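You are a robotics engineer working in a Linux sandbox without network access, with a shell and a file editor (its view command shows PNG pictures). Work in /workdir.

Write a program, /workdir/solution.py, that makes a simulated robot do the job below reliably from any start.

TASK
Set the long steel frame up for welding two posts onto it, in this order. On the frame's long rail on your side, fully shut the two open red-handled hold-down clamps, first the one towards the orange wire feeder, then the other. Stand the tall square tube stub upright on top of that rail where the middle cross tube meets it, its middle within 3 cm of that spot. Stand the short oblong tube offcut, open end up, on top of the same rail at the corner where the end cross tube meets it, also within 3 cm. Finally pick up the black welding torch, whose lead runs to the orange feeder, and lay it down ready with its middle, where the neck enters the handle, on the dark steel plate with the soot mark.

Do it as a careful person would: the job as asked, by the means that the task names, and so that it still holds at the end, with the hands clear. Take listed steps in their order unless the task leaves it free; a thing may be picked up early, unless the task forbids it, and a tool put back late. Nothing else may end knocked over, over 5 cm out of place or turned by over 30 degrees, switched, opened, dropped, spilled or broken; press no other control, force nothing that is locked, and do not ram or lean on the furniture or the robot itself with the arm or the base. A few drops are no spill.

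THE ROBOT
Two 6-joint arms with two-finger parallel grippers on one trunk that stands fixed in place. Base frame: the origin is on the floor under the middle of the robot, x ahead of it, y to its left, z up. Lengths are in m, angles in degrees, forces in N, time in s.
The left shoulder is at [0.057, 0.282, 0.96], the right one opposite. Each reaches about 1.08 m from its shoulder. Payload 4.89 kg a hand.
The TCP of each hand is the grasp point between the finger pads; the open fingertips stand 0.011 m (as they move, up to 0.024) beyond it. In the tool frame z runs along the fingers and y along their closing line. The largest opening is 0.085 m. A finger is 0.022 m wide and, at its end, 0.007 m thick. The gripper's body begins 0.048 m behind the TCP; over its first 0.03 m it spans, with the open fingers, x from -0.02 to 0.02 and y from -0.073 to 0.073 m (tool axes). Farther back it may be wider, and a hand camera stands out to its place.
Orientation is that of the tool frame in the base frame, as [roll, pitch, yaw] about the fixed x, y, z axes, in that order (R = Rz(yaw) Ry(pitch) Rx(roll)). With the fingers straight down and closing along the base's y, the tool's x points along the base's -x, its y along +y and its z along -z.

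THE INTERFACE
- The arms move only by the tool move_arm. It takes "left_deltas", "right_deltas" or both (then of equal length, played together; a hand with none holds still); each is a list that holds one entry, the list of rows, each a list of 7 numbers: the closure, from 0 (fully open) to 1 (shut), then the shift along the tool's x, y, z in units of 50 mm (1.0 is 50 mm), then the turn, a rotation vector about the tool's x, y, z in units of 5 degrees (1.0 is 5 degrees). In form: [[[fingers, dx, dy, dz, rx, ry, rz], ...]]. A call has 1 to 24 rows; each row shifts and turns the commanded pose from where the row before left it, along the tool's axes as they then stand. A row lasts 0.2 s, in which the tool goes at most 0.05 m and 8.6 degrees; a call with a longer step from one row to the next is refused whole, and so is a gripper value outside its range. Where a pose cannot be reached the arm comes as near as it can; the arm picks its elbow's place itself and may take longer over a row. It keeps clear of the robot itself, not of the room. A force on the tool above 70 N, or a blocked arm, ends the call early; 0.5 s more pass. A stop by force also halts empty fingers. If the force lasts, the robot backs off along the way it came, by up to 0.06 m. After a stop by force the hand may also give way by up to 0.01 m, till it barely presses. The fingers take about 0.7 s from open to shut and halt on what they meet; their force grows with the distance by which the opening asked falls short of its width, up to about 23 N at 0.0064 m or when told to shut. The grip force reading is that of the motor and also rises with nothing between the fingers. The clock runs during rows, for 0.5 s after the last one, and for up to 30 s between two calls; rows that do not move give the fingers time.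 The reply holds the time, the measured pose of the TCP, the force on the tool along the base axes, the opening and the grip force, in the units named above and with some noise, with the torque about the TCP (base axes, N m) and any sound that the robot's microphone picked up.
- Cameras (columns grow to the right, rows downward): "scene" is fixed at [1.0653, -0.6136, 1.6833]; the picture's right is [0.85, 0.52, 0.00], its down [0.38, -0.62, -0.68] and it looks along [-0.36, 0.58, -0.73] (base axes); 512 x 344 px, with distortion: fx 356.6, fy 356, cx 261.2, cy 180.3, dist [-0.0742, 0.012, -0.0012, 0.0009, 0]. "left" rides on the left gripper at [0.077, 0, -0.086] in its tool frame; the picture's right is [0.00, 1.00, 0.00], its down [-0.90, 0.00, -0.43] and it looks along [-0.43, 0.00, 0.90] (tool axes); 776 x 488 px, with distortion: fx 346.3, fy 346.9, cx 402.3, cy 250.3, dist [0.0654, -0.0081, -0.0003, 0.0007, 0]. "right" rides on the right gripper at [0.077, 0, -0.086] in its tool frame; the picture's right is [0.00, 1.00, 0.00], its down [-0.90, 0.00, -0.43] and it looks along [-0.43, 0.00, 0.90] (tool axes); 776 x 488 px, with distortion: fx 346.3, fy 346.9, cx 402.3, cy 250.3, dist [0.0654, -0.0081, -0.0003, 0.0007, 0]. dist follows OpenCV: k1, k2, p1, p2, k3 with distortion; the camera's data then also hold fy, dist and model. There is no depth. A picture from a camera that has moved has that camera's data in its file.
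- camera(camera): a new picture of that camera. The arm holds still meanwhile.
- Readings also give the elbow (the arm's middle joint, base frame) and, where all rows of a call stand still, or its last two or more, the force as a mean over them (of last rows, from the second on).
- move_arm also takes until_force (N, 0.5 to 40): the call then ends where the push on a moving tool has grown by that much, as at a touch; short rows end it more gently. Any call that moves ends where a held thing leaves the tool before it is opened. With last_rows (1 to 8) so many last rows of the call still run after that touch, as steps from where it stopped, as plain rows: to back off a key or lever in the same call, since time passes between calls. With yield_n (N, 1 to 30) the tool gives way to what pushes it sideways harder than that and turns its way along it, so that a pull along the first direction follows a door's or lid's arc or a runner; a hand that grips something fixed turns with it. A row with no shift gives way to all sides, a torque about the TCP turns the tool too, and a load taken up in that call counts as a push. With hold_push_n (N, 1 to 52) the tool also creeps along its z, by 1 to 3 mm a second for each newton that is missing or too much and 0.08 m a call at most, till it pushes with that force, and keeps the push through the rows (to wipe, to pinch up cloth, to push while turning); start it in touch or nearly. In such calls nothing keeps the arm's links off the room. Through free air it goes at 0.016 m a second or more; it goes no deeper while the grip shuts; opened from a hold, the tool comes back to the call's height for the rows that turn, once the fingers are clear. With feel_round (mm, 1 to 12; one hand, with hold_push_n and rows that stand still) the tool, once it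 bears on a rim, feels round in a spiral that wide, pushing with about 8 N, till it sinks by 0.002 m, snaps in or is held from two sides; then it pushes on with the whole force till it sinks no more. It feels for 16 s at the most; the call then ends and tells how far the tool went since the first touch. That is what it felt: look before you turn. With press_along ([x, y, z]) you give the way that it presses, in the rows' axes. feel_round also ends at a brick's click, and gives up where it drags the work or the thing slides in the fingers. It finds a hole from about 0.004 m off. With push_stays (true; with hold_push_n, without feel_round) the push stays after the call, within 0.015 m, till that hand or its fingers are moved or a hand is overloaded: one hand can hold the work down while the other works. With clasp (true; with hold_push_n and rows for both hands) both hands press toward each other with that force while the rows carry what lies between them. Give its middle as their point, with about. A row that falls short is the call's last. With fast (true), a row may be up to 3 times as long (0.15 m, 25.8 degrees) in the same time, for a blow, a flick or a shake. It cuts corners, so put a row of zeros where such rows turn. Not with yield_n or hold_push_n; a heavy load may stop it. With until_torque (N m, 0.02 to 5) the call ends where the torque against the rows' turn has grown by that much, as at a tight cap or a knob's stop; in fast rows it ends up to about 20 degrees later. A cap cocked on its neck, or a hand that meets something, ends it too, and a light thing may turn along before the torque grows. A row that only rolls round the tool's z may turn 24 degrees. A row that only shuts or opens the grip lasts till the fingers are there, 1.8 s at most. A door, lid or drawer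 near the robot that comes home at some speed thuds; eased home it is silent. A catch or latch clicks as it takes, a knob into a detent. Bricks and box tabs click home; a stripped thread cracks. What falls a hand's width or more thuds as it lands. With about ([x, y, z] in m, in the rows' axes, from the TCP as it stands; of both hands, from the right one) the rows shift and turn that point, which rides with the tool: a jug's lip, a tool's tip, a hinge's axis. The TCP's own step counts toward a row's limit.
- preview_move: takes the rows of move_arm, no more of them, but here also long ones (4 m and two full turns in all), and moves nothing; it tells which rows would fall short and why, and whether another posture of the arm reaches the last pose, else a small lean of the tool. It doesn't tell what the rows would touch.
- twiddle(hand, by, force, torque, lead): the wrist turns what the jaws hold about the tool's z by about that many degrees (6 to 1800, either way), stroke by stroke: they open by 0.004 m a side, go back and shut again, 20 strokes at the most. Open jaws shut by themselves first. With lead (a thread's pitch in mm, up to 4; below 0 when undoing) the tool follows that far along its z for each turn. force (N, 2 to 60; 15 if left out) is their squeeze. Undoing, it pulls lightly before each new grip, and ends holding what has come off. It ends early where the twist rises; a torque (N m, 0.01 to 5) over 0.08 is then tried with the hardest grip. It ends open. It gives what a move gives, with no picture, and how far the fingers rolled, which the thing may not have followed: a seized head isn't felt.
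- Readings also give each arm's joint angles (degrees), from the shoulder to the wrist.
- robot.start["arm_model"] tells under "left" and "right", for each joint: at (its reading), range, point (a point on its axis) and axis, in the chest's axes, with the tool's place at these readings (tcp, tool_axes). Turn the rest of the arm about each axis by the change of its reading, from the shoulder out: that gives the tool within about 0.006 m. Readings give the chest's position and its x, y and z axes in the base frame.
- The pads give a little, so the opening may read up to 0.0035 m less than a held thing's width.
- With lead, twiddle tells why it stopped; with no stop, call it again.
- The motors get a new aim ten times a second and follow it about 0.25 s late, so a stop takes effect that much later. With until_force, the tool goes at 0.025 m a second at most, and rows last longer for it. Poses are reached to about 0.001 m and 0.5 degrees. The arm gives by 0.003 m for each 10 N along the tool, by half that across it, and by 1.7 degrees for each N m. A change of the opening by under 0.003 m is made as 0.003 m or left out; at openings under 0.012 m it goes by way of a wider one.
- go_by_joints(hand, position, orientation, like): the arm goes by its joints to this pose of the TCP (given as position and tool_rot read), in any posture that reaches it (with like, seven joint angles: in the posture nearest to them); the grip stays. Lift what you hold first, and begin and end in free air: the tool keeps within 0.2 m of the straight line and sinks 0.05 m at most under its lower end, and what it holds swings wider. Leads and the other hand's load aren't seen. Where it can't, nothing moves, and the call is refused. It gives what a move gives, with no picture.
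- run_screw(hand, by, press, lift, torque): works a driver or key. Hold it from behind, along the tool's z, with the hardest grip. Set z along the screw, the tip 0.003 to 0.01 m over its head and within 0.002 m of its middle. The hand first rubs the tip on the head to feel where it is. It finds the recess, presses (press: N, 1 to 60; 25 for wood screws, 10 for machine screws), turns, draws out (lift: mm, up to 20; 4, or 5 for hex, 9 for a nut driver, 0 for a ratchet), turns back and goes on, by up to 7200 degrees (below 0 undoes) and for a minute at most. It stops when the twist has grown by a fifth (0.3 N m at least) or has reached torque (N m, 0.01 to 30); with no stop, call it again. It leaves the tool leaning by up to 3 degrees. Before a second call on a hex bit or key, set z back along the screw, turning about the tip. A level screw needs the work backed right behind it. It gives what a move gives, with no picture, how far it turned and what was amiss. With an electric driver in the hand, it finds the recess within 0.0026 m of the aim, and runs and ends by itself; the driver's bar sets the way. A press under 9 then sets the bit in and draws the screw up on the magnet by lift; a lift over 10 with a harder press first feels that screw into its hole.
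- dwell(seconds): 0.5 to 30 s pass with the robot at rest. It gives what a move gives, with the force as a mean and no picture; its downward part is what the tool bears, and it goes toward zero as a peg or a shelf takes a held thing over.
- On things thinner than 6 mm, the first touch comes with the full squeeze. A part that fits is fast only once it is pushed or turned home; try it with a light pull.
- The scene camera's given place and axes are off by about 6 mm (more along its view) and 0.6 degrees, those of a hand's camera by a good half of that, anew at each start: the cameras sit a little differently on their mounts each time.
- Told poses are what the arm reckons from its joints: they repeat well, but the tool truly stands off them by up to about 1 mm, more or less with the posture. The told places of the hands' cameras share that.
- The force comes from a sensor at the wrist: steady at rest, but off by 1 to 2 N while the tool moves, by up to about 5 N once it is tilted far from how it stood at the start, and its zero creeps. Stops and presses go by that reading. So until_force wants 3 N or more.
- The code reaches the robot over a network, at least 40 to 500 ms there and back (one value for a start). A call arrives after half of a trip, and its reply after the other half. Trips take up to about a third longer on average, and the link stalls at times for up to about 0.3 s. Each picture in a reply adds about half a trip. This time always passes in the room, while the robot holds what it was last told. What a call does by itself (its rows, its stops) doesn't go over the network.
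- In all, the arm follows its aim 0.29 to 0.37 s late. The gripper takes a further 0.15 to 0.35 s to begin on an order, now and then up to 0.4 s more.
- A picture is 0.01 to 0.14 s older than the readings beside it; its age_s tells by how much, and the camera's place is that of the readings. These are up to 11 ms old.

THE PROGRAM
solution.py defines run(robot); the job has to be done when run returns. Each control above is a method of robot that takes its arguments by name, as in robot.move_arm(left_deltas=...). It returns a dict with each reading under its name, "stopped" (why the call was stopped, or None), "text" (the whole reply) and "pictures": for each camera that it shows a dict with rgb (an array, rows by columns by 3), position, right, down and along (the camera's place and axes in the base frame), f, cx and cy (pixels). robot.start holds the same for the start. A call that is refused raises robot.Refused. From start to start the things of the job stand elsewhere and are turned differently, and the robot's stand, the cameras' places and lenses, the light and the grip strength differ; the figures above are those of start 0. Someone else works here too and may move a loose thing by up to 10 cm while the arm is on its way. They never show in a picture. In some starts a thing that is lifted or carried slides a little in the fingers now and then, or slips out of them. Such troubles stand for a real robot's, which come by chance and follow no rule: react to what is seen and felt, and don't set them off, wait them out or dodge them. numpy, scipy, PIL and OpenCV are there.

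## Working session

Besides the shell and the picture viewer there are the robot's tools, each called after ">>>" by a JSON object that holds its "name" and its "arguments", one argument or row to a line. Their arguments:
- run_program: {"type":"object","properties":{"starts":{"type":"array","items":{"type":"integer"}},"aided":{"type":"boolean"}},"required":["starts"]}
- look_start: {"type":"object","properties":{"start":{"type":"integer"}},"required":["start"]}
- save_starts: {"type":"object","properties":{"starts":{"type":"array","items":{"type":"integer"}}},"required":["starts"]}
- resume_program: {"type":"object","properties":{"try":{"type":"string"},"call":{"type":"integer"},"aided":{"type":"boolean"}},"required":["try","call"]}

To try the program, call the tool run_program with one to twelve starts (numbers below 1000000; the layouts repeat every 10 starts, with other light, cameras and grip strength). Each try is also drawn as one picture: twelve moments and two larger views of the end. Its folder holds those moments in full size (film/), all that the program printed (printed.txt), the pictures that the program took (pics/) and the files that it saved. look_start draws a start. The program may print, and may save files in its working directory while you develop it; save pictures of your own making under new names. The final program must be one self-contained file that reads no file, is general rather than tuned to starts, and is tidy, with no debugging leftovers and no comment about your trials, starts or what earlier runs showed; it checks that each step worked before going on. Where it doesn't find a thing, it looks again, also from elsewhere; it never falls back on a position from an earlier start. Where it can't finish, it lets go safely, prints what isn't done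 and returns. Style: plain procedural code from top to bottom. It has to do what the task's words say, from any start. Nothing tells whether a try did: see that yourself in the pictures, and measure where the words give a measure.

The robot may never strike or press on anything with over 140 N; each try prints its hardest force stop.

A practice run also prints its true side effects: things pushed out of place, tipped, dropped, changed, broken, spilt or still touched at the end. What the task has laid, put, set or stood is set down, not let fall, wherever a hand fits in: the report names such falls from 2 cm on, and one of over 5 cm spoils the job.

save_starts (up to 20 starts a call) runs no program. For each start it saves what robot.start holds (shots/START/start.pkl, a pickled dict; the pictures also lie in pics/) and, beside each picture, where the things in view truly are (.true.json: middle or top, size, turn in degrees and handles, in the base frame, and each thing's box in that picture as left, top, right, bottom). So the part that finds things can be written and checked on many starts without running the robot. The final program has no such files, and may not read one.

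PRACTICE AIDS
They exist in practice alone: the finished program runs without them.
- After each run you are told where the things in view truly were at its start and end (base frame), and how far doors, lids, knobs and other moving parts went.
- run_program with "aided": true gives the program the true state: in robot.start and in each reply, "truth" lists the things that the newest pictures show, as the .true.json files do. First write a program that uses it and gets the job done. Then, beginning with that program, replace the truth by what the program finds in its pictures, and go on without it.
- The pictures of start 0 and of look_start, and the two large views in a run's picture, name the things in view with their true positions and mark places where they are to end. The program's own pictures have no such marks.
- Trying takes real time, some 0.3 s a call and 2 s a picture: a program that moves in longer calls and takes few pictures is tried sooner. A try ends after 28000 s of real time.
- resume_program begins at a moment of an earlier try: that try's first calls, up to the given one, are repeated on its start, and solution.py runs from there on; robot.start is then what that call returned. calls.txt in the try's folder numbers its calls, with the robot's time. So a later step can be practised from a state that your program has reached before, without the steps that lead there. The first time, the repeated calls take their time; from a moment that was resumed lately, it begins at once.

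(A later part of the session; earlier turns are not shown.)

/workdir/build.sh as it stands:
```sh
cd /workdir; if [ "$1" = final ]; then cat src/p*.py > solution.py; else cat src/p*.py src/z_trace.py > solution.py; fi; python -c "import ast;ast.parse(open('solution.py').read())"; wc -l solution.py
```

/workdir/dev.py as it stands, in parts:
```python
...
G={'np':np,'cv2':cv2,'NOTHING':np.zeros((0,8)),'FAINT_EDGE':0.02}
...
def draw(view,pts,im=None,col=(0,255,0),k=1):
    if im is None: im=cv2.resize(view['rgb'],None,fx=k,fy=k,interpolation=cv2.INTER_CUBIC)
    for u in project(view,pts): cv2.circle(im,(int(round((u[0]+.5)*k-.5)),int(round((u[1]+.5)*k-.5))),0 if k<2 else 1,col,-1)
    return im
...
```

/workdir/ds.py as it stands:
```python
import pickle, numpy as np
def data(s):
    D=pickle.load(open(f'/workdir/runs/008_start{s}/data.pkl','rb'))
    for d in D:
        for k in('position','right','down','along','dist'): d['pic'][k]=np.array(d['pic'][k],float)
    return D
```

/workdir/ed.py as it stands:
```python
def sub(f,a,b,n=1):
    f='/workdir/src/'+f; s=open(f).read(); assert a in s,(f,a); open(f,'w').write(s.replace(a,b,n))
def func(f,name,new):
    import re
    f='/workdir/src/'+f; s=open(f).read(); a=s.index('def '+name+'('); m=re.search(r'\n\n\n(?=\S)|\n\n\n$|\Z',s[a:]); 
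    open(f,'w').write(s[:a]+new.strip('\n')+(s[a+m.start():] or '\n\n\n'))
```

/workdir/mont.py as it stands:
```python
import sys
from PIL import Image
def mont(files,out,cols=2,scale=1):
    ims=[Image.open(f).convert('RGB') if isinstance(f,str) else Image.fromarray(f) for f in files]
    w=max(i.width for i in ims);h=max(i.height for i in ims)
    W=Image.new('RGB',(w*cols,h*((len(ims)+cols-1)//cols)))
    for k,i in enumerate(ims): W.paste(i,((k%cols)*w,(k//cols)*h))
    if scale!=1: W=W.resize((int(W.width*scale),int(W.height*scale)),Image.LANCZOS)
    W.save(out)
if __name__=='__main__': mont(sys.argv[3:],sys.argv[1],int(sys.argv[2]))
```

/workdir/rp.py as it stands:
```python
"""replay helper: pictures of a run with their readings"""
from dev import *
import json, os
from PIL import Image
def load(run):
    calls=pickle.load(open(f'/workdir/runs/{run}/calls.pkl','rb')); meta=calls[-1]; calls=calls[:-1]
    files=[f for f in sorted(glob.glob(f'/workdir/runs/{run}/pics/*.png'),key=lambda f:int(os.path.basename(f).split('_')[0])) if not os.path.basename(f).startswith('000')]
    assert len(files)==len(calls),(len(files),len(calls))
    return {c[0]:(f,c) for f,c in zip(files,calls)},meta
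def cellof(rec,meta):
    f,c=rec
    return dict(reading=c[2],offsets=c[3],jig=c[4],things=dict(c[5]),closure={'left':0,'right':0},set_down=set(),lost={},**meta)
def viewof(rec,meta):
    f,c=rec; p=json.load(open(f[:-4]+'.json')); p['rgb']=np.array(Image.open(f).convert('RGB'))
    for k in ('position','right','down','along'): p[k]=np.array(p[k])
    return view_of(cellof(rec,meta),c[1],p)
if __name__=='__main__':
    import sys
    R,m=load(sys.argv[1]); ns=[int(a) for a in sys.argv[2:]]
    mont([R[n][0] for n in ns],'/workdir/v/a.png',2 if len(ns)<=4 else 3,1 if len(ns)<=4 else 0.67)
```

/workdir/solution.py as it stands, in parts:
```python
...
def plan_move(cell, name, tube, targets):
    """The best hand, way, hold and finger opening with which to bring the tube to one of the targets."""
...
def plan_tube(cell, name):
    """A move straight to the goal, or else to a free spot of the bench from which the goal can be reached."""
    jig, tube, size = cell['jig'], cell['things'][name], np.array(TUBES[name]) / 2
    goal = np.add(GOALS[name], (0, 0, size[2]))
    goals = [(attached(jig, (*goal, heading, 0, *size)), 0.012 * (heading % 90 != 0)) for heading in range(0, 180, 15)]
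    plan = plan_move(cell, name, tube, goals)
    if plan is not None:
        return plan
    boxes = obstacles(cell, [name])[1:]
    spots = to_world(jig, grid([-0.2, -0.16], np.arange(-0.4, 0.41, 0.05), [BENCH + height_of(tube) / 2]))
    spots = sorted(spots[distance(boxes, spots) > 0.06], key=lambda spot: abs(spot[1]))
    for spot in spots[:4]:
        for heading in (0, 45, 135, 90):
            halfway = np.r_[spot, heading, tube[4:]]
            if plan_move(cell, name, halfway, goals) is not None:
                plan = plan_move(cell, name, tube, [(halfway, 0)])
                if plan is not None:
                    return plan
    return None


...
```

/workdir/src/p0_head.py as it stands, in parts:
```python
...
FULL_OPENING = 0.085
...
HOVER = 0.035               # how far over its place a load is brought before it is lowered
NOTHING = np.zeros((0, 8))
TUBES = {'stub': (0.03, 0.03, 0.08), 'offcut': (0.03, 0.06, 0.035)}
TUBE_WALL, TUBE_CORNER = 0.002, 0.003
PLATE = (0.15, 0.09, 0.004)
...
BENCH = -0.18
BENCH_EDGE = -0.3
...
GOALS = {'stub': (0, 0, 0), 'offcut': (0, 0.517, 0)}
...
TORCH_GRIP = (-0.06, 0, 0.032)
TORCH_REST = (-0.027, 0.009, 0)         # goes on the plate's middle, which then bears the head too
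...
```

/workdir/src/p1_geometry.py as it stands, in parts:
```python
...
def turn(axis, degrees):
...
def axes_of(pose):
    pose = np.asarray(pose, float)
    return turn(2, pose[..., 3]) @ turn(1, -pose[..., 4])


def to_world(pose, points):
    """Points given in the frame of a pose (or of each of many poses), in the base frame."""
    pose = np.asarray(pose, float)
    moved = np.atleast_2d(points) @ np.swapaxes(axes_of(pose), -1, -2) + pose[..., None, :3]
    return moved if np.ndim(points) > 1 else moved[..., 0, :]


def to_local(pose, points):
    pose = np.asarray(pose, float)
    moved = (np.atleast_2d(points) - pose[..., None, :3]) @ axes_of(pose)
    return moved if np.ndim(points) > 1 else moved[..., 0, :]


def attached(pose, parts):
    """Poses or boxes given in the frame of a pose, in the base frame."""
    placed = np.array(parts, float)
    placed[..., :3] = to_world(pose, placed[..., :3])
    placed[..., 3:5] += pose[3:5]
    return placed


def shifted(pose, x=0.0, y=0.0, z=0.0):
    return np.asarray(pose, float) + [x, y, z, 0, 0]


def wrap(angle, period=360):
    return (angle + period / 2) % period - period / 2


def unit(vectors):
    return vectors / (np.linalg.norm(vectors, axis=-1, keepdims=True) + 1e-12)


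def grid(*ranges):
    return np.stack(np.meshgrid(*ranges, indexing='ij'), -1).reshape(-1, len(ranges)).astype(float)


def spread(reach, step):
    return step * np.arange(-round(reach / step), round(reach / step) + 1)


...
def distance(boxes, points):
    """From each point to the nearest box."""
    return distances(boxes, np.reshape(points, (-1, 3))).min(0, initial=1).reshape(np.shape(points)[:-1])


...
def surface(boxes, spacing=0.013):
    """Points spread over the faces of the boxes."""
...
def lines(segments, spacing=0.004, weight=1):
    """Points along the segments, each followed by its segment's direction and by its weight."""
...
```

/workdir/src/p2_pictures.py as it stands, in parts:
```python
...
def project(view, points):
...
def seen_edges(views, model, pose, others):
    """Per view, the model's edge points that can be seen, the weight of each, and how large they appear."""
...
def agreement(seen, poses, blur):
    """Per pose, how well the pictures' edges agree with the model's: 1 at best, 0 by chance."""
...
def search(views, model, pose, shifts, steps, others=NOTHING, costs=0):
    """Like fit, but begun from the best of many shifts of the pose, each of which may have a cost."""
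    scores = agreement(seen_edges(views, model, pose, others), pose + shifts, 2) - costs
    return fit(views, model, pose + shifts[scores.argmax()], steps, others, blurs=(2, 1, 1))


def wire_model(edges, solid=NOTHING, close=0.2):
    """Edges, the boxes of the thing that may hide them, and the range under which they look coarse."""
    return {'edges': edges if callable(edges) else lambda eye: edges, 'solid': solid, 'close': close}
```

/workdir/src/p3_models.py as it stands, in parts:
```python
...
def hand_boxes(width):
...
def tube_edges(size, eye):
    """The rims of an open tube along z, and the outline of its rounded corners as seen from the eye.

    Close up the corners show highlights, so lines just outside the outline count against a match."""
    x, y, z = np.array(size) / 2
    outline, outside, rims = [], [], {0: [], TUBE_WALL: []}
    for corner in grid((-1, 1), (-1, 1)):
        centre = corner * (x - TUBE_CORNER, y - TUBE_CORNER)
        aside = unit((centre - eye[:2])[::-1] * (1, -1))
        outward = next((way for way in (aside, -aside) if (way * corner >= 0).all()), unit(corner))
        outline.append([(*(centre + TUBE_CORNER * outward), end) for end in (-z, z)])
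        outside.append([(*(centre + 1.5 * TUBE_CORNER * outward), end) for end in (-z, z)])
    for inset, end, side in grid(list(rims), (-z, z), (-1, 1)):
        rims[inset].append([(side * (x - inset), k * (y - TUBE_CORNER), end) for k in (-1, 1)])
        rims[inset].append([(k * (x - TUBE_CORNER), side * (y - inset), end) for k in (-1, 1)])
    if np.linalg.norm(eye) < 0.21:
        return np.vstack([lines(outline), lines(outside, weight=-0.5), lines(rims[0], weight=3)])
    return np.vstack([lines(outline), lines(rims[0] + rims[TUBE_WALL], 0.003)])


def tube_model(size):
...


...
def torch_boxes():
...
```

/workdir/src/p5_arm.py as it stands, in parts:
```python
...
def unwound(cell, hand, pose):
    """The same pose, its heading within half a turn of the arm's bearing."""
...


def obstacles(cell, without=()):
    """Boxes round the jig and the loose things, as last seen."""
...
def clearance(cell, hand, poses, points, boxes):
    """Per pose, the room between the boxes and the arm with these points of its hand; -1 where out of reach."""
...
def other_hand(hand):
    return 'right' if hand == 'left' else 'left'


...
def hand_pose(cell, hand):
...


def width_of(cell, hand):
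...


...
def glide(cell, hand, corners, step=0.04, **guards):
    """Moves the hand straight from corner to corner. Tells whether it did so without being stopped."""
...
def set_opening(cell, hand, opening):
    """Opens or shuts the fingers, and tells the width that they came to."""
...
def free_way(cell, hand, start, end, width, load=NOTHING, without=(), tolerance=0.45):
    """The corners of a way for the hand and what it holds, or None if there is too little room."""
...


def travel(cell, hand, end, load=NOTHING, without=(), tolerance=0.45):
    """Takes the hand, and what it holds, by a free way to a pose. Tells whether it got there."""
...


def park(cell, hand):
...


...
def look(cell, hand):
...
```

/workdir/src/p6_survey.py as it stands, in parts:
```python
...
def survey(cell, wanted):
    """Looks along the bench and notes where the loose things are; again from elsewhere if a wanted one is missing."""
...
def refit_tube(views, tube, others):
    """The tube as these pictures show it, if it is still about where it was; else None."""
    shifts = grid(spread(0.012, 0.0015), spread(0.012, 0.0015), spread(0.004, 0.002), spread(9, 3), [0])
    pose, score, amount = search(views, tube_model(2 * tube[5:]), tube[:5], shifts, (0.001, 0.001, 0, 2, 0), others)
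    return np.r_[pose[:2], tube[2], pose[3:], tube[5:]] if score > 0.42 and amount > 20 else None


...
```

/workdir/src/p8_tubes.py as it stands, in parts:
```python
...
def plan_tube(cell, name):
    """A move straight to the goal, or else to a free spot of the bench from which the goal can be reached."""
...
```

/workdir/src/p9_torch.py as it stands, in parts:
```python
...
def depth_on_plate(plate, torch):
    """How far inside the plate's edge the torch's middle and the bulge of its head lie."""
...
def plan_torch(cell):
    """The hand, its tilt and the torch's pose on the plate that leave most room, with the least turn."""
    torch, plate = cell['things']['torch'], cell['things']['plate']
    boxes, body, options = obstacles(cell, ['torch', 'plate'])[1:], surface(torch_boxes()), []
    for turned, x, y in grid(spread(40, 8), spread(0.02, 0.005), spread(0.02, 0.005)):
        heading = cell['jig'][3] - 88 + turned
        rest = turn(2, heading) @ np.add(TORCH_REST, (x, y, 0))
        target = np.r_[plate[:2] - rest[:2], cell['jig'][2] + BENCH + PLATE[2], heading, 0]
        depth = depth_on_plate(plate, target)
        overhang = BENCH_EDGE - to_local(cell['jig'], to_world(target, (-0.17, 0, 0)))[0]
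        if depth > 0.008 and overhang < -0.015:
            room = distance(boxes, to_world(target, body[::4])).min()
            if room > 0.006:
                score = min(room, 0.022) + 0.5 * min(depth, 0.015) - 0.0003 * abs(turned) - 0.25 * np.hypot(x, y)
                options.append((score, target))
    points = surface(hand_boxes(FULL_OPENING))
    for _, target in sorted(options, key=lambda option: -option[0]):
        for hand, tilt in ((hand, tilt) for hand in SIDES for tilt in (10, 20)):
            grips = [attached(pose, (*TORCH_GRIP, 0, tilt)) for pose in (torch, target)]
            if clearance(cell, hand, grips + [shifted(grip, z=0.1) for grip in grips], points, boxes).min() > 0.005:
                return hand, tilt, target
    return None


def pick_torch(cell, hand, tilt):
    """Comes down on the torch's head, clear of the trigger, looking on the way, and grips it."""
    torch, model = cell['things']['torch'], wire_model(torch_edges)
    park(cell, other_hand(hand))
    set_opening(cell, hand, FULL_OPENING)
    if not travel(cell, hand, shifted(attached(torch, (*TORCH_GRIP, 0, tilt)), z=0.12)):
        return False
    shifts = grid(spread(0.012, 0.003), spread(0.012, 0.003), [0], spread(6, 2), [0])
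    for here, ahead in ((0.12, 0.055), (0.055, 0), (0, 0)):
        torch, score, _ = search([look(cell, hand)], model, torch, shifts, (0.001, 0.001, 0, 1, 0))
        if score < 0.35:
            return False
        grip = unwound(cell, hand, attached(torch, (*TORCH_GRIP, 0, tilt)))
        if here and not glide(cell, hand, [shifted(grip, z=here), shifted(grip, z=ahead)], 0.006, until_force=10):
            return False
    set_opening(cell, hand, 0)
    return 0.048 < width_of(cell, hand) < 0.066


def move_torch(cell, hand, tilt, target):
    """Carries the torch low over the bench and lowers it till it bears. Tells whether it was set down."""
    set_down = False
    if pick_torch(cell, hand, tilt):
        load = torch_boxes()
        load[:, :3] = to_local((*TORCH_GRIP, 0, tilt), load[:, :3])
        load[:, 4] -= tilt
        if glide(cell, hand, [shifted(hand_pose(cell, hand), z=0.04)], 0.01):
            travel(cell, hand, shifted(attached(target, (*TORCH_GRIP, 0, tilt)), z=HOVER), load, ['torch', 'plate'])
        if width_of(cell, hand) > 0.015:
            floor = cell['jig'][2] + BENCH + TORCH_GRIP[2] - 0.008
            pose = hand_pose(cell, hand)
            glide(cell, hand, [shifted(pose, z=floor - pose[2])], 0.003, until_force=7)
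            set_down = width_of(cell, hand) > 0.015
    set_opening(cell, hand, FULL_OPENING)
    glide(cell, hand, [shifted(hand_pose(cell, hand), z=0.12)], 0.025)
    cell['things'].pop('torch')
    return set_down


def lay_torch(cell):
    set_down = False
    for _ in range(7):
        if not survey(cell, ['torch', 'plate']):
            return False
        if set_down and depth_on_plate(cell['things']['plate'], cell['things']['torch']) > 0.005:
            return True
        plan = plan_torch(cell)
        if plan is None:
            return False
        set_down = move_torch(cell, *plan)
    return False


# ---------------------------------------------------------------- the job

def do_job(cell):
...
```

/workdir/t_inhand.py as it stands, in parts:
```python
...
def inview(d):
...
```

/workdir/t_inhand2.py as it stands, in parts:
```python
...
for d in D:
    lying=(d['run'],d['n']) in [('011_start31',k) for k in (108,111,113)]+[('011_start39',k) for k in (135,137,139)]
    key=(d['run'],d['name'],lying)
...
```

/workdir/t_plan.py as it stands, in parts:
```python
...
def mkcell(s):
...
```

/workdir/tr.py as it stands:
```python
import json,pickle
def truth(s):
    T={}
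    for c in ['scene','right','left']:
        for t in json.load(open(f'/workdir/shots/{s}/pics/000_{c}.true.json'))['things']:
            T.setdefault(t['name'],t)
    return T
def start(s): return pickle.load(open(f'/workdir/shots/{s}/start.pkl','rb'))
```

```bash
cd /workdir && cat > t_v.py <<'EOF'
from t_inhand import *
import dev
D=pickle.load(open('v/inhand3.pkl','rb')); ims=[]
for d in D:
    if (d['run'],d['n']) in [('011_start39',135),('013_start50',188)]:
        cell=cellof(d['rec'],d['meta']); v=viewof(d['rec'],d['meta']); dev.G['look']=lambda c,h:v
        r=dev.G['seen_in_hand'](cell,d['hand'],d['pick'].copy()); w=inview(d); model=tube_model(2*r[5:]); row=[]
        for pose,col in ((None,None),(d['true'],(0,255,0)),(r[:5],(255,0,0))):
            im=cv2.resize(w['rgb'],None,fx=1.5,fy=1.5,interpolation=cv2.INTER_CUBIC)
            if pose is not None:
                se=seen_edges([w],model,pose,NOTHING); e=se[0][1]; draw(w,to_world(pose,e[e[:,6]>0,:3]),im,col,1.5); print(agreement(se,pose[None],1))
                for u in project(w,to_world(pose,e[e[:,6]>0,:3])): cv2.circle(im,(int(u[0]*1.5),int(u[1]*1.5)),1,col,-1)
            row.append(im[230:732,440:780])
        ims.append(np.hstack(row))
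Image.fromarray(np.vstack(ims)).save('v/a.png')
EOF
python t_v.py
```

```text
[0.4138]
[0.6277]
[0.4338]
[0.8172]
```

View /workdir/v/a.png

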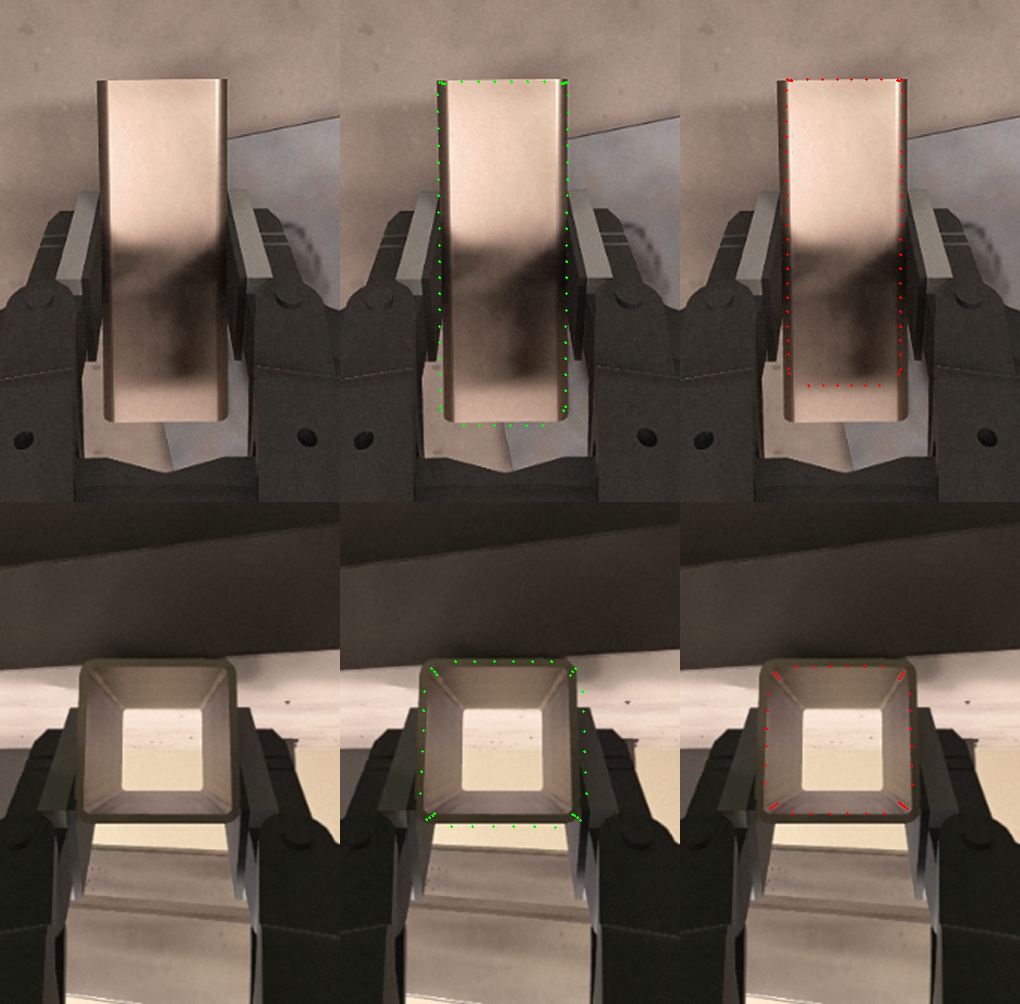

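```bash
cd /workdir && cat > t_var.py <<'EOF'
from t_inhand import *
import dev,sys
D=pickle.load(open('v/inhand3.pkl','rb'))
S=[d for k,d in enumerate(D) if k%4==0 or (d['run'],d['n']) in [('011_start39',135),('011_start39',137),('013_start50',188),('013_start50',167),('011_start31',108),('011_start42',106),('014_start58',121),('014_start50',134),('013_start50',180)]]
def edges(size,eye,outs,inner,rimout):
    x, y, z = np.array(size) / 2
    outline, outside, rims = [], {o:[] for o in outs}, {0: [], TUBE_WALL: [], -0.002: []}
    for corner in grid((-1, 1), (-1, 1)):
        centre = corner * (x - TUBE_CORNER, y - TUBE_CORNER)
        aside = unit((centre - eye[:2])[::-1] * (1, -1))
        outward = next((way for way in (aside, -aside) if (way * corner >= 0).all()), unit(corner))
        outline.append([(*(centre + TUBE_CORNER * outward), end) for end in (-z, z)])
        for o in outs: outside[o].append([(*(centre + o * TUBE_CORNER * outward), end) for end in (-z, z)])
    for inset, end, side in grid(list(rims), (-z, z), (-1, 1)):
        rims[inset].append([(side * (x - inset), k * (y - TUBE_CORNER), end) for k in (-1, 1)])
        rims[inset].append([(k * (x - TUBE_CORNER), side * (y - inset), end) for k in (-1, 1)])
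    return np.vstack([lines(outline),lines(rims[0], weight=3),lines(rims[TUBE_WALL], weight=inner),lines(rims[-0.002], weight=-rimout)]+[lines(outside[o], weight=-w) for o,w in outs.items()])
V=[(inview(d),d) for d in S]; print(len(V))
variants=[({1.5:.5},0,0),({1.5:.5},1.5,0),({1.5:.5},0,1),({1.5:.5,1.9:.4},0,1),({1.8:.7},0,1),({1.8:.7},1.5,1),({1.5:.5,1.9:.4},1.5,1.5)]
for var in variants[int(sys.argv[1])::2]:
    E=[];sc=[]
    for v,d in V:
        held=d['pick']; m=tube_model(2*held[5:]); m['edges']=lambda eye:edges(2*held[5:],eye,*var)
        down=-axes_of(v['pose'])[2]; shifts=grid(spread(.018,.002),[0],spread(.018,.002),[0],spread(6,3))
        aside = shifts[:, :3] - (shifts[:, :3] @ down).clip(0)[:, None] * down
        costs = 4 * np.linalg.norm(shifts[:, :3], axis=1) + 6 * np.linalg.norm(aside, axis=1) + 0.014 * abs(shifts[:, 4])
        r,s,_=search([v],m,held[:5],shifts,(.001,.0005,.001,0,0),costs=costs)
        E.append(np.r_[(r-d['true'])[[0,2]]*1e3,r[4]-d['true'][4]]); sc.append(s)
    E=np.array(E); n=np.hypot(E[:,0],E[:,1]); print(var,E.mean(0).round(1),E.std(0).round(1),np.sort(n)[-5:].round(1),'score %.2f min %.2f'%(np.mean(sc),min(sc)),flush=True)
EOF
python t_var.py 0 & python t_var.py 1; wait
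```

```text
75
({1.5: 0.5}, 0, 0) [ 1.3 -2.9 -0.1] [1.2 2.3 1.6] [ 6.2  6.4 10.  11.7 14.7] score 0.76 min 0.54
75
({1.5: 0.5}, 1.5, 0) [ 0.8 -2.   0.1] [1.2 2.  1.4] [ 4.3  4.7  5.8  6.4 14.9] score 0.75 min 0.54
({1.5: 0.5}, 0, 1) [ 0.7 -1.9 -0. ] [1.  1.4 1.5] [4.7 5.5 5.5 5.6 5.6] score 0.65 min 0.47
({1.5: 0.5, 1.9: 0.4}, 0, 1) [ 0.5 -2.1  0.1] [1.6 1.8 1.3] [ 4.7  5.5  5.6  5.6 15. ] score 0.64 min 0.43
({1.8: 0.7}, 0, 1) [ 0.8 -2.1 -0. ] [1.  1.5 1.5] [4.9 5.5 5.6 5.6 6.1] score 0.65 min 0.46
({1.8: 0.7}, 1.5, 1) [ 0.5 -1.7  0. ] [1.2 1.4 1.3] [4.1 4.4 4.6 4.9 5.8] score 0.67 min 0.47
({1.5: 0.5, 1.9: 0.4}, 1.5, 1.5) [ 0.4 -1.5  0.1] [1.1 1.3 1.4] [4.  4.1 4.6 4.7 5. ] score 0.62 min 0.42
```

```bash
cd /workdir && cp src/p3_models.py v/p3_old.py && cat > e.py <<'EOF'
from ed import *
sub('p3_models.py',"outline, outside, rims = [], [], {0: [], TUBE_WALL: []}","outline, outside, rims = [], [], {-TUBE_WALL: [], 0: [], TUBE_WALL: []}")
sub('p3_models.py',"1.5 * TUBE_CORNER * outward","1.8 * TUBE_CORNER * outward")
sub('p3_models.py',"        return np.vstack([lines(outline), lines(outside, weight=-0.5), lines(rims[0], weight=3)])","""        return np.vstack([lines(outline), lines(outside, weight=-0.7), lines(rims[-TUBE_WALL], weight=-1),
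                          lines(rims[0], weight=3), lines(rims[TUBE_WALL], weight=1.5)])""")
EOF
python e.py && cat > t_pick.py <<'EOF'
from rp import *
import re,sys,dev
if sys.argv[1]=='old': exec(open('v/p3_old.py').read(),dev.G)
res={0:[],1:[],2:[],3:[]}
for d in sorted(glob.glob('/workdir/runs/01[134]_*')):
    run=os.path.basename(d); L=open(d+'/log.txt').read().split('\n'); R,m=load(run)
    for i,l in enumerate(L):
        if l.strip().startswith('pick_tube'):
            way=np.array(re.findall(r'\[([^\]]*)\]',l)[0].split(),float); name=l.split()[1]; ind=len(l)-len(l.lstrip()); ns=[]
            for l2 in L[i+1:]:
                if len(l2)-len(l2.lstrip())<=ind: break
                if 'PIC' in l2: ns.append(int(re.search(r'#(\d+)',l2).group(1)))
            for k,n in enumerate(ns):
                cell=cellof(R[n],m); v=viewof(R[n],m); t=[t for t in R[n][1][6] if t['name'].endswith(name)]
                if not t: continue
                shifts = grid(spread(0.012, 0.0015), spread(0.012, 0.0015), spread(0.004, 0.002), spread(9, 3), [0])
                p,s,a=dev.G['search']([v],dev.G['tube_model'](2*way[5:]),way[:5],shifts,(.001,.001,0,2,0),obstacles(cell,[name])[1:])
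                e=(p[:3]-t[0]['centre'])*1e3; moved=np.linalg.norm(way[:2]-t[0]['centre'][:2])>0.02
                res[3 if moved else k].append((np.hypot(*e[:2]),s,a,wrap(p[3]-t[0]['yaw'],90) if way[4]==0 else 0)); way=np.r_[p[:2],way[2],p[3:],way[5:]]
for k,r in res.items():
    r=np.array(r); print(sys.argv[1],k,len(r),'err mean %.1f max %.1f'%(r[:,0].mean(),r[:,0].max()),'scores',np.sort(r[:,1])[[0,min(1,len(r)-1),len(r)//2,-1]].round(2),'amount',r[:,2].min().round(),'heading %.1f %.0f'%(r[:,3].std(),abs(r[:,3]).max()))
EOF
python t_pick.py old & python t_pick.py new; wait
```

```text
old 0 77 err mean 4.1 max 9.0 scores [0.58 0.69 0.87 0.94] amount 65.0 heading 0.9 4
old 1 77 err mean 3.2 max 8.9 scores [0.55 0.56 0.86 0.93] amount 78.0 heading 1.3 6
old 2 77 err mean 2.8 max 6.8 scores [0.52 0.53 0.79 0.91] amount 62.0 heading 1.8 6
old 3 1 err mean 50.8 max 50.8 scores [0.19 0.19 0.19 0.19] amount 176.0 heading 0.0 2
new 0 77 err mean 2.4 max 6.8 scores [0.49 0.54 0.75 0.93] amount 65.0 heading 1.5 6
new 1 77 err mean 2.3 max 5.8 scores [0.4  0.47 0.76 0.82] amount 88.0 heading 1.2 5
new 2 77 err mean 2.7 max 8.2 scores [0.45 0.46 0.67 0.79] amount 72.0 heading 3.0 9
new 3 1 err mean 47.9 max 47.9 scores [0.12 0.12 0.12 0.12] amount 228.0 heading 0.0 1
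```

```bash
cd /workdir && sed -i 's/if score > 0.42 and amount > 20 else None/if score > 0.36 and amount > 20 else None/' src/p6_survey.py && cat > t_plan3.py <<'EOF'
from t_plan import *
import sys
rng=np.random.default_rng(int(sys.argv[1])); t0=time.time(); n=0
while time.time()-t0<520:
    s=int(rng.integers(10)); cell=mkcell(s); jig=cell['jig']
    jig[0]=rng.choice([.895,.945,.995]); jig[1]=rng.choice([0,-.05,-.1])
    cell['things']={'torch':attached(jig,(-0.223,0.365,-0.18,-87.4,0))}
    for name,size,yr in (('plate',PLATE,(-.2,.2)),('offcut',TUBES['offcut'],(-.3,.05)),('stub',TUBES['stub'],(-.65,-.05))):
        h=np.array(size)/2
        while True:
            p=attached(jig,(rng.uniform(-0.28,-0.09),rng.uniform(*yr),BENCH+h[2],rng.uniform(-180,180),0,*h))
            if distance(obstacles(cell)[1:],surface(p[None])).min()>0.012: break
        cell['things'][name]=p
    info=lambda k:(to_local(jig,cell['things'][k][:3])[:2].round(3).tolist(),round(cell['things'][k][3]))
    start={k:info(k) for k in('stub','offcut','plate')}; n+=1
    for name in TUBES:
        t=time.time(); pl=plan_tube(cell,name)
        if pl is None or len(pl[4])==1: print(jig[:2],name,'NONE' if pl is None else 'halfway',start,'%.0fs'%(time.time()-t),flush=True)
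        cell['things'][name]=attached(jig,(*np.add(GOALS[name],(0,0,TUBES[name][2]/2)),0,0,*np.array(TUBES[name])/2))
    pl=plan_torch(cell)
    if pl is None: print(jig[:2],'torch NONE',start['plate'],flush=True)
    else:
        hand,tilt,target=pl; load=torch_boxes(); load[:,:3]=to_local((*TORCH_GRIP,0,tilt),load[:,:3]); load[:,4]-=tilt
        g=lambda p,z:shifted(attached(p,(*TORCH_GRIP,0,tilt)),z=z)
        if free_way(cell,hand,g(cell['things']['torch'],.04),g(target,HOVER),.058,load,['torch','plate']) is None: print(jig[:2],'torch no way',start['plate'],target[3],flush=True)
print(n,'layouts')
EOF
python t_plan3.py 1 > v/o1.txt & python t_plan3.py 2 > v/o2.txt; wait; cat v/o1.txt v/o2.txt | cut -c1-170
```

```text
[ 0.895 -0.05 ] offcut halfway {'stub': ([-0.193, -0.613], 51), 'offcut': ([-0.106, -0.286], 10), 'plate': ([-0.177, -0.089], -122)} 6s
[ 0.995 -0.1  ] offcut halfway {'stub': ([-0.244, -0.601], 128), 'offcut': ([-0.13, -0.233], 109), 'plate': ([-0.167, -0.096], 122)} 5s
[ 0.945 -0.1  ] offcut halfway {'stub': ([-0.249, -0.425], -66), 'offcut': ([-0.122, -0.278], 117), 'plate': ([-0.233, 0.107], -104)} 5s
[ 0.995 -0.1  ] offcut halfway {'stub': ([-0.214, -0.197], -156), 'offcut': ([-0.249, -0.292], -156), 'plate': ([-0.106, 0.068], 69)} 10s
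[ 0.995 -0.05 ] offcut halfway {'stub': ([-0.126, -0.096], 59), 'offcut': ([-0.122, -0.282], 118), 'plate': ([-0.162, -0.001], -167)} 5s
[ 0.895 -0.1  ] torch NONE ([-0.1, 0.125], 173)
[ 0.895 -0.05 ] torch NONE ([-0.1, 0.122], -77)
[ 0.945 -0.05 ] offcut halfway {'stub': ([-0.152, -0.613], 121), 'offcut': ([-0.134, -0.262], 161), 'plate': ([-0.24, -0.03], 79)} 5s
[0.995 0.   ] torch NONE ([-0.105, 0.113], -137)
78 layouts
[ 0.995 -0.1  ] offcut halfway {'stub': ([-0.122, -0.59], -18), 'offcut': ([-0.165, -0.261], -173), 'plate': ([-0.243, -0.131], -115)} 6s
[0.995 0.   ] offcut halfway {'stub': ([-0.173, -0.188], -157), 'offcut': ([-0.097, -0.279], -105), 'plate': ([-0.163, -0.086], 147)} 5s
[ 0.995 -0.1  ] offcut halfway {'stub': ([-0.226, -0.358], 141), 'offcut': ([-0.138, -0.285], 72), 'plate': ([-0.144, -0.105], -153)} 5s
[ 0.995 -0.05 ] offcut halfway {'stub': ([-0.25, -0.543], -70), 'offcut': ([-0.163, -0.244], -87), 'plate': ([-0.157, -0.112], 158)} 5s
[ 0.995 -0.05 ] offcut halfway {'stub': ([-0.219, -0.541], 86), 'offcut': ([-0.141, -0.279], -76), 'plate': ([-0.227, -0.032], -84)} 5s
[ 0.995 -0.1  ] offcut halfway {'stub': ([-0.263, -0.212], -141), 'offcut': ([-0.155, -0.222], 109), 'plate': ([-0.215, -0.053], -92)} 6s
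[ 0.995 -0.1  ] offcut halfway {'stub': ([-0.091, -0.312], -109), 'offcut': ([-0.149, -0.264], 13), 'plate': ([-0.222, 0.095], 43)} 5s
[ 0.995 -0.1  ] torch NONE ([-0.123, 0.099], -21)
[ 0.945 -0.05 ] offcut halfway {'stub': ([-0.28, -0.086], -117), 'offcut': ([-0.127, -0.249], -101), 'plate': ([-0.155, -0.119], 157)} 5s
[ 0.945 -0.1  ] offcut halfway {'stub': ([-0.116, -0.369], 112), 'offcut': ([-0.148, -0.266], 158), 'plate': ([-0.152, -0.024], -128)} 6s
[ 0.945 -0.1  ] offcut halfway {'stub': ([-0.153, -0.553], -110), 'offcut': ([-0.168, -0.253], 67), 'plate': ([-0.194, 0.02], 72)} 6s
[ 0.945 -0.1  ] offcut halfway {'stub': ([-0.158, -0.559], -2), 'offcut': ([-0.174, -0.283], 127), 'plate': ([-0.216, -0.056], -16)} 7s
[ 0.995 -0.1  ] offcut halfway {'stub': ([-0.228, -0.364], 117), 'offcut': ([-0.157, -0.233], -31), 'plate': ([-0.203, -0.105], 163)} 6s
[ 0.995 -0.1  ] offcut halfway {'stub': ([-0.189, -0.333], 52), 'offcut': ([-0.123, -0.201], 85), 'plate': ([-0.237, -0.099], -40)} 5s
77 layouts
```

```bash
cd /workdir && sed -i 's/grid(spread(40, 8), spread(0.02, 0.005)/grid(spread(64, 8), spread(0.02, 0.005)/' src/p9_torch.py && cat > t_plan4.py <<'EOF'
from t_plan import *
rng=np.random.default_rng(0); cell=mkcell(0); jig=cell['jig']; jig[0]=.945
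for x in (-.28,-.25,-.13,-.11,-.09):
  row=[]
  for y in (-.3,-.2,-.1,0,.06,.12,.18):
    cell['things']={'torch':attached(jig,(-0.223,0.365,-0.18,-87.4,0))}
    for name in TUBES: cell['things'][name]=attached(jig,(*np.add(GOALS[name],(0,0,TUBES[name][2]/2)),0,0,*np.array(TUBES[name])/2))
    cell['things']['plate']=attached(jig,(x,y,BENCH+.002,rng.uniform(0,180),0,*np.array(PLATE)/2))
    pl=plan_torch(cell)
    if pl is None: row.append('NONE'); continue
    hand,tilt,target=pl; load=torch_boxes(); load[:,:3]=to_local((*TORCH_GRIP,0,tilt),load[:,:3]); load[:,4]-=tilt
    g=lambda p,z:shifted(attached(p,(*TORCH_GRIP,0,tilt)),z=z)
    ok=free_way(cell,hand,g(cell['things']['torch'],.04),g(target,HOVER),.058,load,['torch','plate']) is not None
    row.append('%s%d%s'%(hand[0],target[3]+88,'' if ok else ' NOWAY'))
  print(x,row,flush=True)
EOF
time python t_plan4.py
```

```text
-0.28 ['l-8', 'l-8', 'l-8', 'l-8', 'l-8', 'l0', 'l-8']
-0.25 ['l0', 'l0', 'l0', 'l0', 'l0', 'l0', 'l0']
-0.13 ['NONE', 'l16', 'l-16', 'l0', 'l0', 'NONE', 'NONE']
-0.11 ['NONE', 'l8', 'l-8', 'l0', 'l0', 'NONE', 'NONE']
-0.09 ['NONE', 'NONE', 'NONE', 'l8', 'l0', 'NONE', 'NONE']
real	0m49.434s
user	0m47.850s
sys	0m1.740s
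```

```bash
cd /workdir && cat > e.py <<'EOF'
from ed import *
func('p9_torch.py','plan_torch','''
def torch_load(grip):
    """The torch's boxes in the frame of the hand that holds it with this grip."""
    load = torch_boxes()
    load[:, :3] = to_local(grip, load[:, :3])
    load[:, 4] -= grip[4]
    return load


def plan_torch(cell):
    """The hand, its grip and the torch's pose on the plate that leave most room, with the least turn."""
    torch, plate = cell['things']['torch'], cell['things']['plate']
    boxes, body, options = obstacles(cell, ['torch', 'plate'])[1:], surface(torch_boxes()), []
    for turned, x, y in grid(spread(56, 8), spread(0.02, 0.005), spread(0.02, 0.005)):
        heading = cell['jig'][3] - 88 + turned
        rest = turn(2, heading) @ np.add(TORCH_REST, (x, y, 0))
        target = np.r_[plate[:2] - rest[:2], cell['jig'][2] + BENCH + PLATE[2], heading, 0]
        depth = depth_on_plate(plate, target)
        overhang = BENCH_EDGE - to_local(cell['jig'], to_world(target, (-0.17, 0, 0)))[0]
        if depth > 0.008 and overhang < -0.015:
            room = distance(boxes, to_world(target, body[::4])).min()
            if room > 0.006:
                score = min(room, 0.022) + 0.5 * min(depth, 0.015) - 0.0003 * abs(turned) - 0.25 * np.hypot(x, y)
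                options.append((score, target))
    points = surface(hand_boxes(FULL_OPENING))
    grips = [(*TORCH_GRIP, heading, tilt) for heading in (0, 180) for tilt in (10, 20)]
    for _, target in sorted(options, key=lambda option: -option[0]):
        for hand, grip in ((hand, grip) for hand in SIDES for grip in grips):
            start, end = attached(torch, grip), attached(target, grip)
            poses = [shifted(pose, z=z) for pose in (start, end) for z in (0, 0.05, 0.1)]
            if clearance(cell, hand, poses, points, boxes).min() > 0.005:
                start, end = shifted(start, z=HOVER), shifted(end, z=HOVER)
                if free_way(cell, hand, start, end, 0.06, torch_load(grip), ['torch', 'plate']):
                    return hand, grip, target
    return None
''')
func('p9_torch.py','pick_torch','''
def pick_torch(cell, hand, grip):
    """Comes down on the torch's head, clear of the trigger, looking on the way, and grips it."""
    torch, model = cell['things']['torch'], wire_model(torch_edges)
    park(cell, other_hand(hand))
    set_opening(cell, hand, FULL_OPENING)
    if not travel(cell, hand, shifted(attached(torch, grip), z=0.12)):
        return False
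    shifts = grid(spread(0.012, 0.003), spread(0.012, 0.003), [0], spread(6, 2), [0])
    for here, ahead in ((0.12, 0.055), (0.055, 0), (0, 0)):
        torch, score, _ = search([look(cell, hand)], model, torch, shifts, (0.001, 0.001, 0, 1, 0))
        if score < 0.35:
            return False
        pose = unwound(cell, hand, attached(torch, grip))
        if here and not glide(cell, hand, [shifted(pose, z=here), shifted(pose, z=ahead)], 0.006, until_force=10):
            return False
    set_opening(cell, hand, 0)
    return 0.048 < width_of(cell, hand) < 0.066
''')
func('p9_torch.py','move_torch','''
def move_torch(cell, hand, grip, target):
    """Carries the torch over the bench and lowers it till it bears. Tells whether it was set down."""
    set_down = False
    if pick_torch(cell, hand, grip):
        if glide(cell, hand, [shifted(hand_pose(cell, hand), z=0.04)], 0.01):
            travel(cell, hand, shifted(attached(target, grip), z=HOVER), torch_load(grip), ['torch', 'plate'])
        if width_of(cell, hand) > 0.015:
            floor = cell['jig'][2] + BENCH + TORCH_GRIP[2] - 0.008
            pose = hand_pose(cell, hand)
            glide(cell, hand, [shifted(pose, z=floor - pose[2])], 0.003, until_force=7)
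            set_down = width_of(cell, hand) > 0.015
    set_opening(cell, hand, FULL_OPENING)
    glide(cell, hand, [shifted(hand_pose(cell, hand), z=0.12)], 0.025)
    return set_down
''')
func('p9_torch.py','lay_torch','''
def lay_torch(cell):
    set_down, misses = False, 0
    for _ in range(10):
        if survey(cell, ['torch', 'plate']):
            if set_down and depth_on_plate(cell['things']['plate'], cell['things']['torch']) > 0.005:
                return True
            plan = plan_torch(cell)
            if plan is not None:
                set_down = move_torch(cell, *plan)
                continue
        misses += 1
        if misses == 3:
            break
    return False
''')
s=open('t_plan4.py').read(); a=s.index('    hand,tilt,target'); b=s.index('  print(x')
open('t_plan4.py','w').write(s[:a]+"    hand,grip,target=pl; row.append('%s%d %d/%d'%(hand[0],target[3]+88,*grip[3:]))\n"+s[b:].replace('row,','row,'))
sub('../t_plan4.py','(-.28,-.25,-.13,-.11,-.09)','(-.25,-.17,-.15,-.13,-.11)')
EOF
python e.py; time python t_plan4.py
```

```text
-0.25 ['l0 0/20', 'l0 0/10', 'l0 0/10', 'l0 0/10', 'l0 0/10', 'l0 0/10', 'l0 0/10']
-0.17 ['NONE', 'l0 0/20', 'l0 0/10', 'l0 0/10', 'l0 0/10', 'l0 0/10', 'l0 180/20']
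-0.15 ['NONE', 'l8 0/20', 'l-8 0/10', 'l0 0/10', 'l0 0/10', 'l0 180/10', 'l0 180/10']
-0.13 ['NONE', 'l8 0/20', 'l-16 0/20', 'l0 0/10', 'l0 0/10', 'l-8 180/10', 'l16 180/20']
-0.11 ['NONE', 'l8 0/20', 'l-8 0/10', 'l0 180/10', 'l0 0/10', 'l-8 180/10', 'l0 180/20']
real	2m10.164s
user	2m3.778s
sys	0m6.538s
```

```bash
cd /workdir && sh build.sh && python - <<'EOF'
s=open('solution.py').read()
s=s.replace("for heading in (0, 180) for tilt in (10, 20)]","for heading in (180,) for tilt in (20, 10)]")
s=s.replace("    plan = plan_move(cell, name, tube, goals)\n    if plan is not None:","    plan = plan_move(cell, name, tube, goals)\n    cell['n'+name] = cell.get('n'+name, 0) + 1\n    if plan is not None and cell['n'+name] > 1:")
open('solution.py','w').write(s)
EOF
diff <(cat src/p*.py src/z_trace.py) solution.py | head -20
```

```text
1327 solution.py
1019c1019,1020
<     if plan is not None:
---
>     cell['n'+name] = cell.get('n'+name, 0) + 1
>     if plan is not None and cell['n'+name] > 1:
1186c1187
<     grips = [(*TORCH_GRIP, heading, tilt) for heading in (0, 180) for tilt in (10, 20)]
---
>     grips = [(*TORCH_GRIP, heading, tilt) for heading in (180,) for tilt in (20, 10)]
```

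>>> {"name": "run_program", "arguments": {
  "starts": [63,67,68],
  "aided": true
}}

```text
start 63: the program ran to its end; ended at 457 s after 188 calls; force stops 0; side effects: none; picture: runs/015_start63/film.png
truly, at the start (base frame, m): plain rail near clamp middle [0.857, 0.197, 0.984], turned to 62.0 degrees (shut 0.0, open 62.0); plain rail far clamp middle [0.861, -0.284, 0.984], turned to 62.0 degrees (shut 0.0, open 62.0); square tube stub middle [0.753, -0.175, 0.8], turned 19.0 degrees; part-welded steel frame middle [1.049, -0.256, 0.91], turned 180.0 degrees; tube offcut middle [0.727, -0.239, 0.777], turned 87.0 degrees; black welding torch middle [0.757, 0.364, 0.773], turned 44.0 degrees; wide test plate middle [0.75, -0.038, 0.762], turned -66.0 degrees; orange wire feeder volts dial middle [0.418, 0.742, 0.94], turned to -0.0 degrees (shut -50.0, open 55.0); orange wire feeder wire speed dial middle [0.418, 0.837, 0.94], turned to -0.0 degrees (shut -50.0, open 55.0); orange wire feeder trigger mode switch middle [0.418, 0.74, 0.872], turned to -35.0 degrees (shut -35.0, open 35.0); plain rail far clamp bar middle [0.89, -0.284, 0.996], turned to 90.0 degrees (shut 0.0, open 90.0); new gas nozzle middle [0.5, 0.665, 0.8], turned 180.0 degrees
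truly, at the end (base frame, m): plain rail near clamp middle [0.837, 0.197, 0.962], turned to -0.0 degrees (shut 0.0, open 62.0); plain rail far clamp middle [0.841, -0.284, 0.962], turned to -0.0 degrees (shut 0.0, open 62.0); square tube stub middle [0.944, -0.048, 0.98], turned 89.0 degrees; part-welded steel frame middle [1.049, -0.256, 0.91], turned 180.0 degrees; tube offcut middle [0.946, 0.468, 0.957], turned 90.0 degrees; black welding torch middle [0.782, -0.022, 0.772], turned 46.0 degrees; wide test plate middle [0.75, -0.038, 0.762], turned -66.0 degrees; orange wire feeder volts dial middle [0.418, 0.742, 0.94], turned to -0.0 degrees (shut -50.0, open 55.0); orange wire feeder trigger mode switch middle [0.418, 0.74, 0.872], turned to -35.0 degrees (shut -35.0, open 35.0)
truly, parts that move: plain rail near clamp turns from 0 (shut) to 62 (open) degrees: 62 at the start, -0 to 62 on the way, -0 at the end; plain rail far clamp turns from 0 (shut) to 62 (open) degrees: 62 at the start, -0 to 62 on the way, -0 at the end; orange wire feeder volts dial turns from -50 (shut) to 55 (open) degrees: -0 at the start, -0 to -0 on the way, -0 at the end; orange wire feeder wire speed dial turns from -50 (shut) to 55 (open) degrees: -0 at the start, -0 to -0 on the way, -0 at the end; orange wire feeder trigger mode switch turns from -35 (shut) to 35 (open) degrees: -35 at the start, -35 to -35 on the way, -35 at the end; plain rail far clamp bar turns from 0 (shut) to 90 (open) degrees: 90 at the start, 0 to 90 on the way, 0 at the end; plain rail near clamp bar turns from 0 (shut) to 90 (open) degrees: 90 at the start, 0 to 90 on the way, 0 at the end; cross tube clamp bar turns from 0 (shut) to 90 (open) degrees: 0 at the start, 0 to 0 on the way, 0 at the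 end
All steps are done.

start 67: the program ran to its end; ended at 542 s after 204 calls; force stops 1, the hardest at 70 N; side effects: none; picture: runs/015_start67/film.png
truly, at the start (base frame, m): plain rail near clamp middle [0.807, 0.197, 0.984], turned to 62.0 degrees (shut 0.0, open 62.0); plain rail far clamp middle [0.811, -0.284, 0.984], turned to 62.0 degrees (shut 0.0, open 62.0); square tube stub middle [0.697, -0.483, 0.8], turned -98.0 degrees; part-welded steel frame middle [0.999, -0.256, 0.91], turned 180.0 degrees; tube offcut middle [0.655, -0.188, 0.777], turned -154.0 degrees; black welding torch middle [0.707, 0.364, 0.773], turned 44.0 degrees; wide test plate middle [0.758, -0.156, 0.762], turned -99.0 degrees; plain rail far clamp bar middle [0.84, -0.284, 0.996], turned to 90.0 degrees (shut 0.0, open 90.0); plain rail near clamp bar middle [0.837, 0.197, 0.996], turned to 90.0 degrees (shut 0.0, open 90.0); used gas nozzle middle [0.74, 0.179, 0.774], turned 44.0 degrees
truly, at the end (base frame, m): plain rail near clamp middle [0.787, 0.197, 0.962], turned to -0.0 degrees (shut 0.0, open 62.0); plain rail far clamp middle [0.791, -0.284, 0.962], turned to -0.0 degrees (shut 0.0, open 62.0); square tube stub middle [0.895, -0.05, 0.98], turned -90.0 degrees; part-welded steel frame middle [0.999, -0.256, 0.91], turned 180.0 degrees; tube offcut middle [0.895, 0.467, 0.957], turned -90.0 degrees; black welding torch middle [0.779, -0.141, 0.772], turned 37.0 degrees; wide test plate middle [0.758, -0.156, 0.762], turned -99.0 degrees; orange wire feeder volts dial middle [0.368, 0.742, 0.94], turned to -0.0 degrees (shut -50.0, open 55.0)
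truly, parts that move: plain rail near clamp turns from 0 (shut) to 62 (open) degrees: 62 at the start, -0 to 62 on the way, -0 at the end; plain rail far clamp turns from 0 (shut) to 62 (open) degrees: 62 at the start, -0 to 62 on the way, -0 at the end; plain rail far clamp bar turns from 0 (shut) to 90 (open) degrees: 90 at the start, 0 to 90 on the way, 0 at the end; plain rail near clamp bar turns from 0 (shut) to 90 (open) degrees: 90 at the start, 0 to 90 on the way, 0 at the end; cross tube clamp bar turns from 0 (shut) to 90 (open) degrees: 0 at the start, 0 to 0 on the way, 0 at the end; cross tube clamp turns from 0 (shut) to 62 (open) degrees: -0 at the start, -0 to -0 on the way, -0 at the end; end tube clamp turns from 0 (shut) to 62 (open) degrees: -0 at the start, -0 to -0 on the way, -0 at the end; end tube clamp bar turns from 0 (shut) to 90 (open) degrees: 0 at the start, 0 to 0 on the way, 0 at the end
All steps are done.

start 68: the program ran to its end; ended at 618 s after 238 calls; force stops 0; side effects: none; picture: runs/015_start68/film.png
truly, at the start (base frame, m): plain rail near clamp middle [0.907, 0.197, 0.984], turned to 62.0 degrees (shut 0.0, open 62.0); plain rail far clamp middle [0.911, -0.284, 0.984], turned to 62.0 degrees (shut 0.0, open 62.0); square tube stub middle [0.823, -0.361, 0.8], turned 97.0 degrees; part-welded steel frame middle [1.099, -0.256, 0.91], turned 180.0 degrees; tube offcut middle [0.834, -0.148, 0.777], turned 117.0 degrees; black welding torch middle [0.807, 0.364, 0.773], turned 44.0 degrees; wide test plate middle [0.825, 0.077, 0.762], turned 0.0 degrees; plain rail far clamp bar middle [0.94, -0.284, 0.996], turned to 90.0 degrees (shut 0.0, open 90.0)
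truly, at the end (base frame, m): plain rail near clamp middle [0.887, 0.197, 0.962], turned to -0.0 degrees (shut 0.0, open 62.0); plain rail far clamp middle [0.891, -0.284, 0.962], turned to -0.0 degrees (shut 0.0, open 62.0); square tube stub middle [0.995, -0.047, 0.98], turned 90.0 degrees; part-welded steel frame middle [1.099, -0.256, 0.91], turned 180.0 degrees; tube offcut middle [0.993, 0.471, 0.957], turned 0.0 degrees; black welding torch middle [0.856, 0.101, 0.772], turned 46.0 degrees; wide test plate middle [0.825, 0.077, 0.762], turned 0.0 degrees
truly, parts that move: plain rail near clamp turns from 0 (shut) to 62 (open) degrees: 62 at the start, -0 to 62 on the way, -0 at the end; plain rail far clamp turns from 0 (shut) to 62 (open) degrees: 62 at the start, -0 to 62 on the way, -0 at the end; plain rail far clamp bar turns from 0 (shut) to 90 (open) degrees: 90 at the start, 0 to 90 on the way, 0 at the end; plain rail near clamp bar turns from 0 (shut) to 90 (open) degrees: 90 at the start, 0 to 90 on the way, 0 at the end; end tube clamp turns from 0 (shut) to 62 (open) degrees: -0 at the start, -0 to -0 on the way, -0 at the end; end tube clamp bar turns from 0 (shut) to 90 (open) degrees: 0 at the start, 0 to 0 on the way, 0 at the end; cross tube clamp bar turns from 0 (shut) to 90 (open) degrees: 0 at the start, 0 to 0 on the way, 0 at the end; black welding torch trigger slides from 0 (shut) to 4 (open) mm: -0 at the start, -0 to -0 on the way, -0 at the end
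All steps are done.
```

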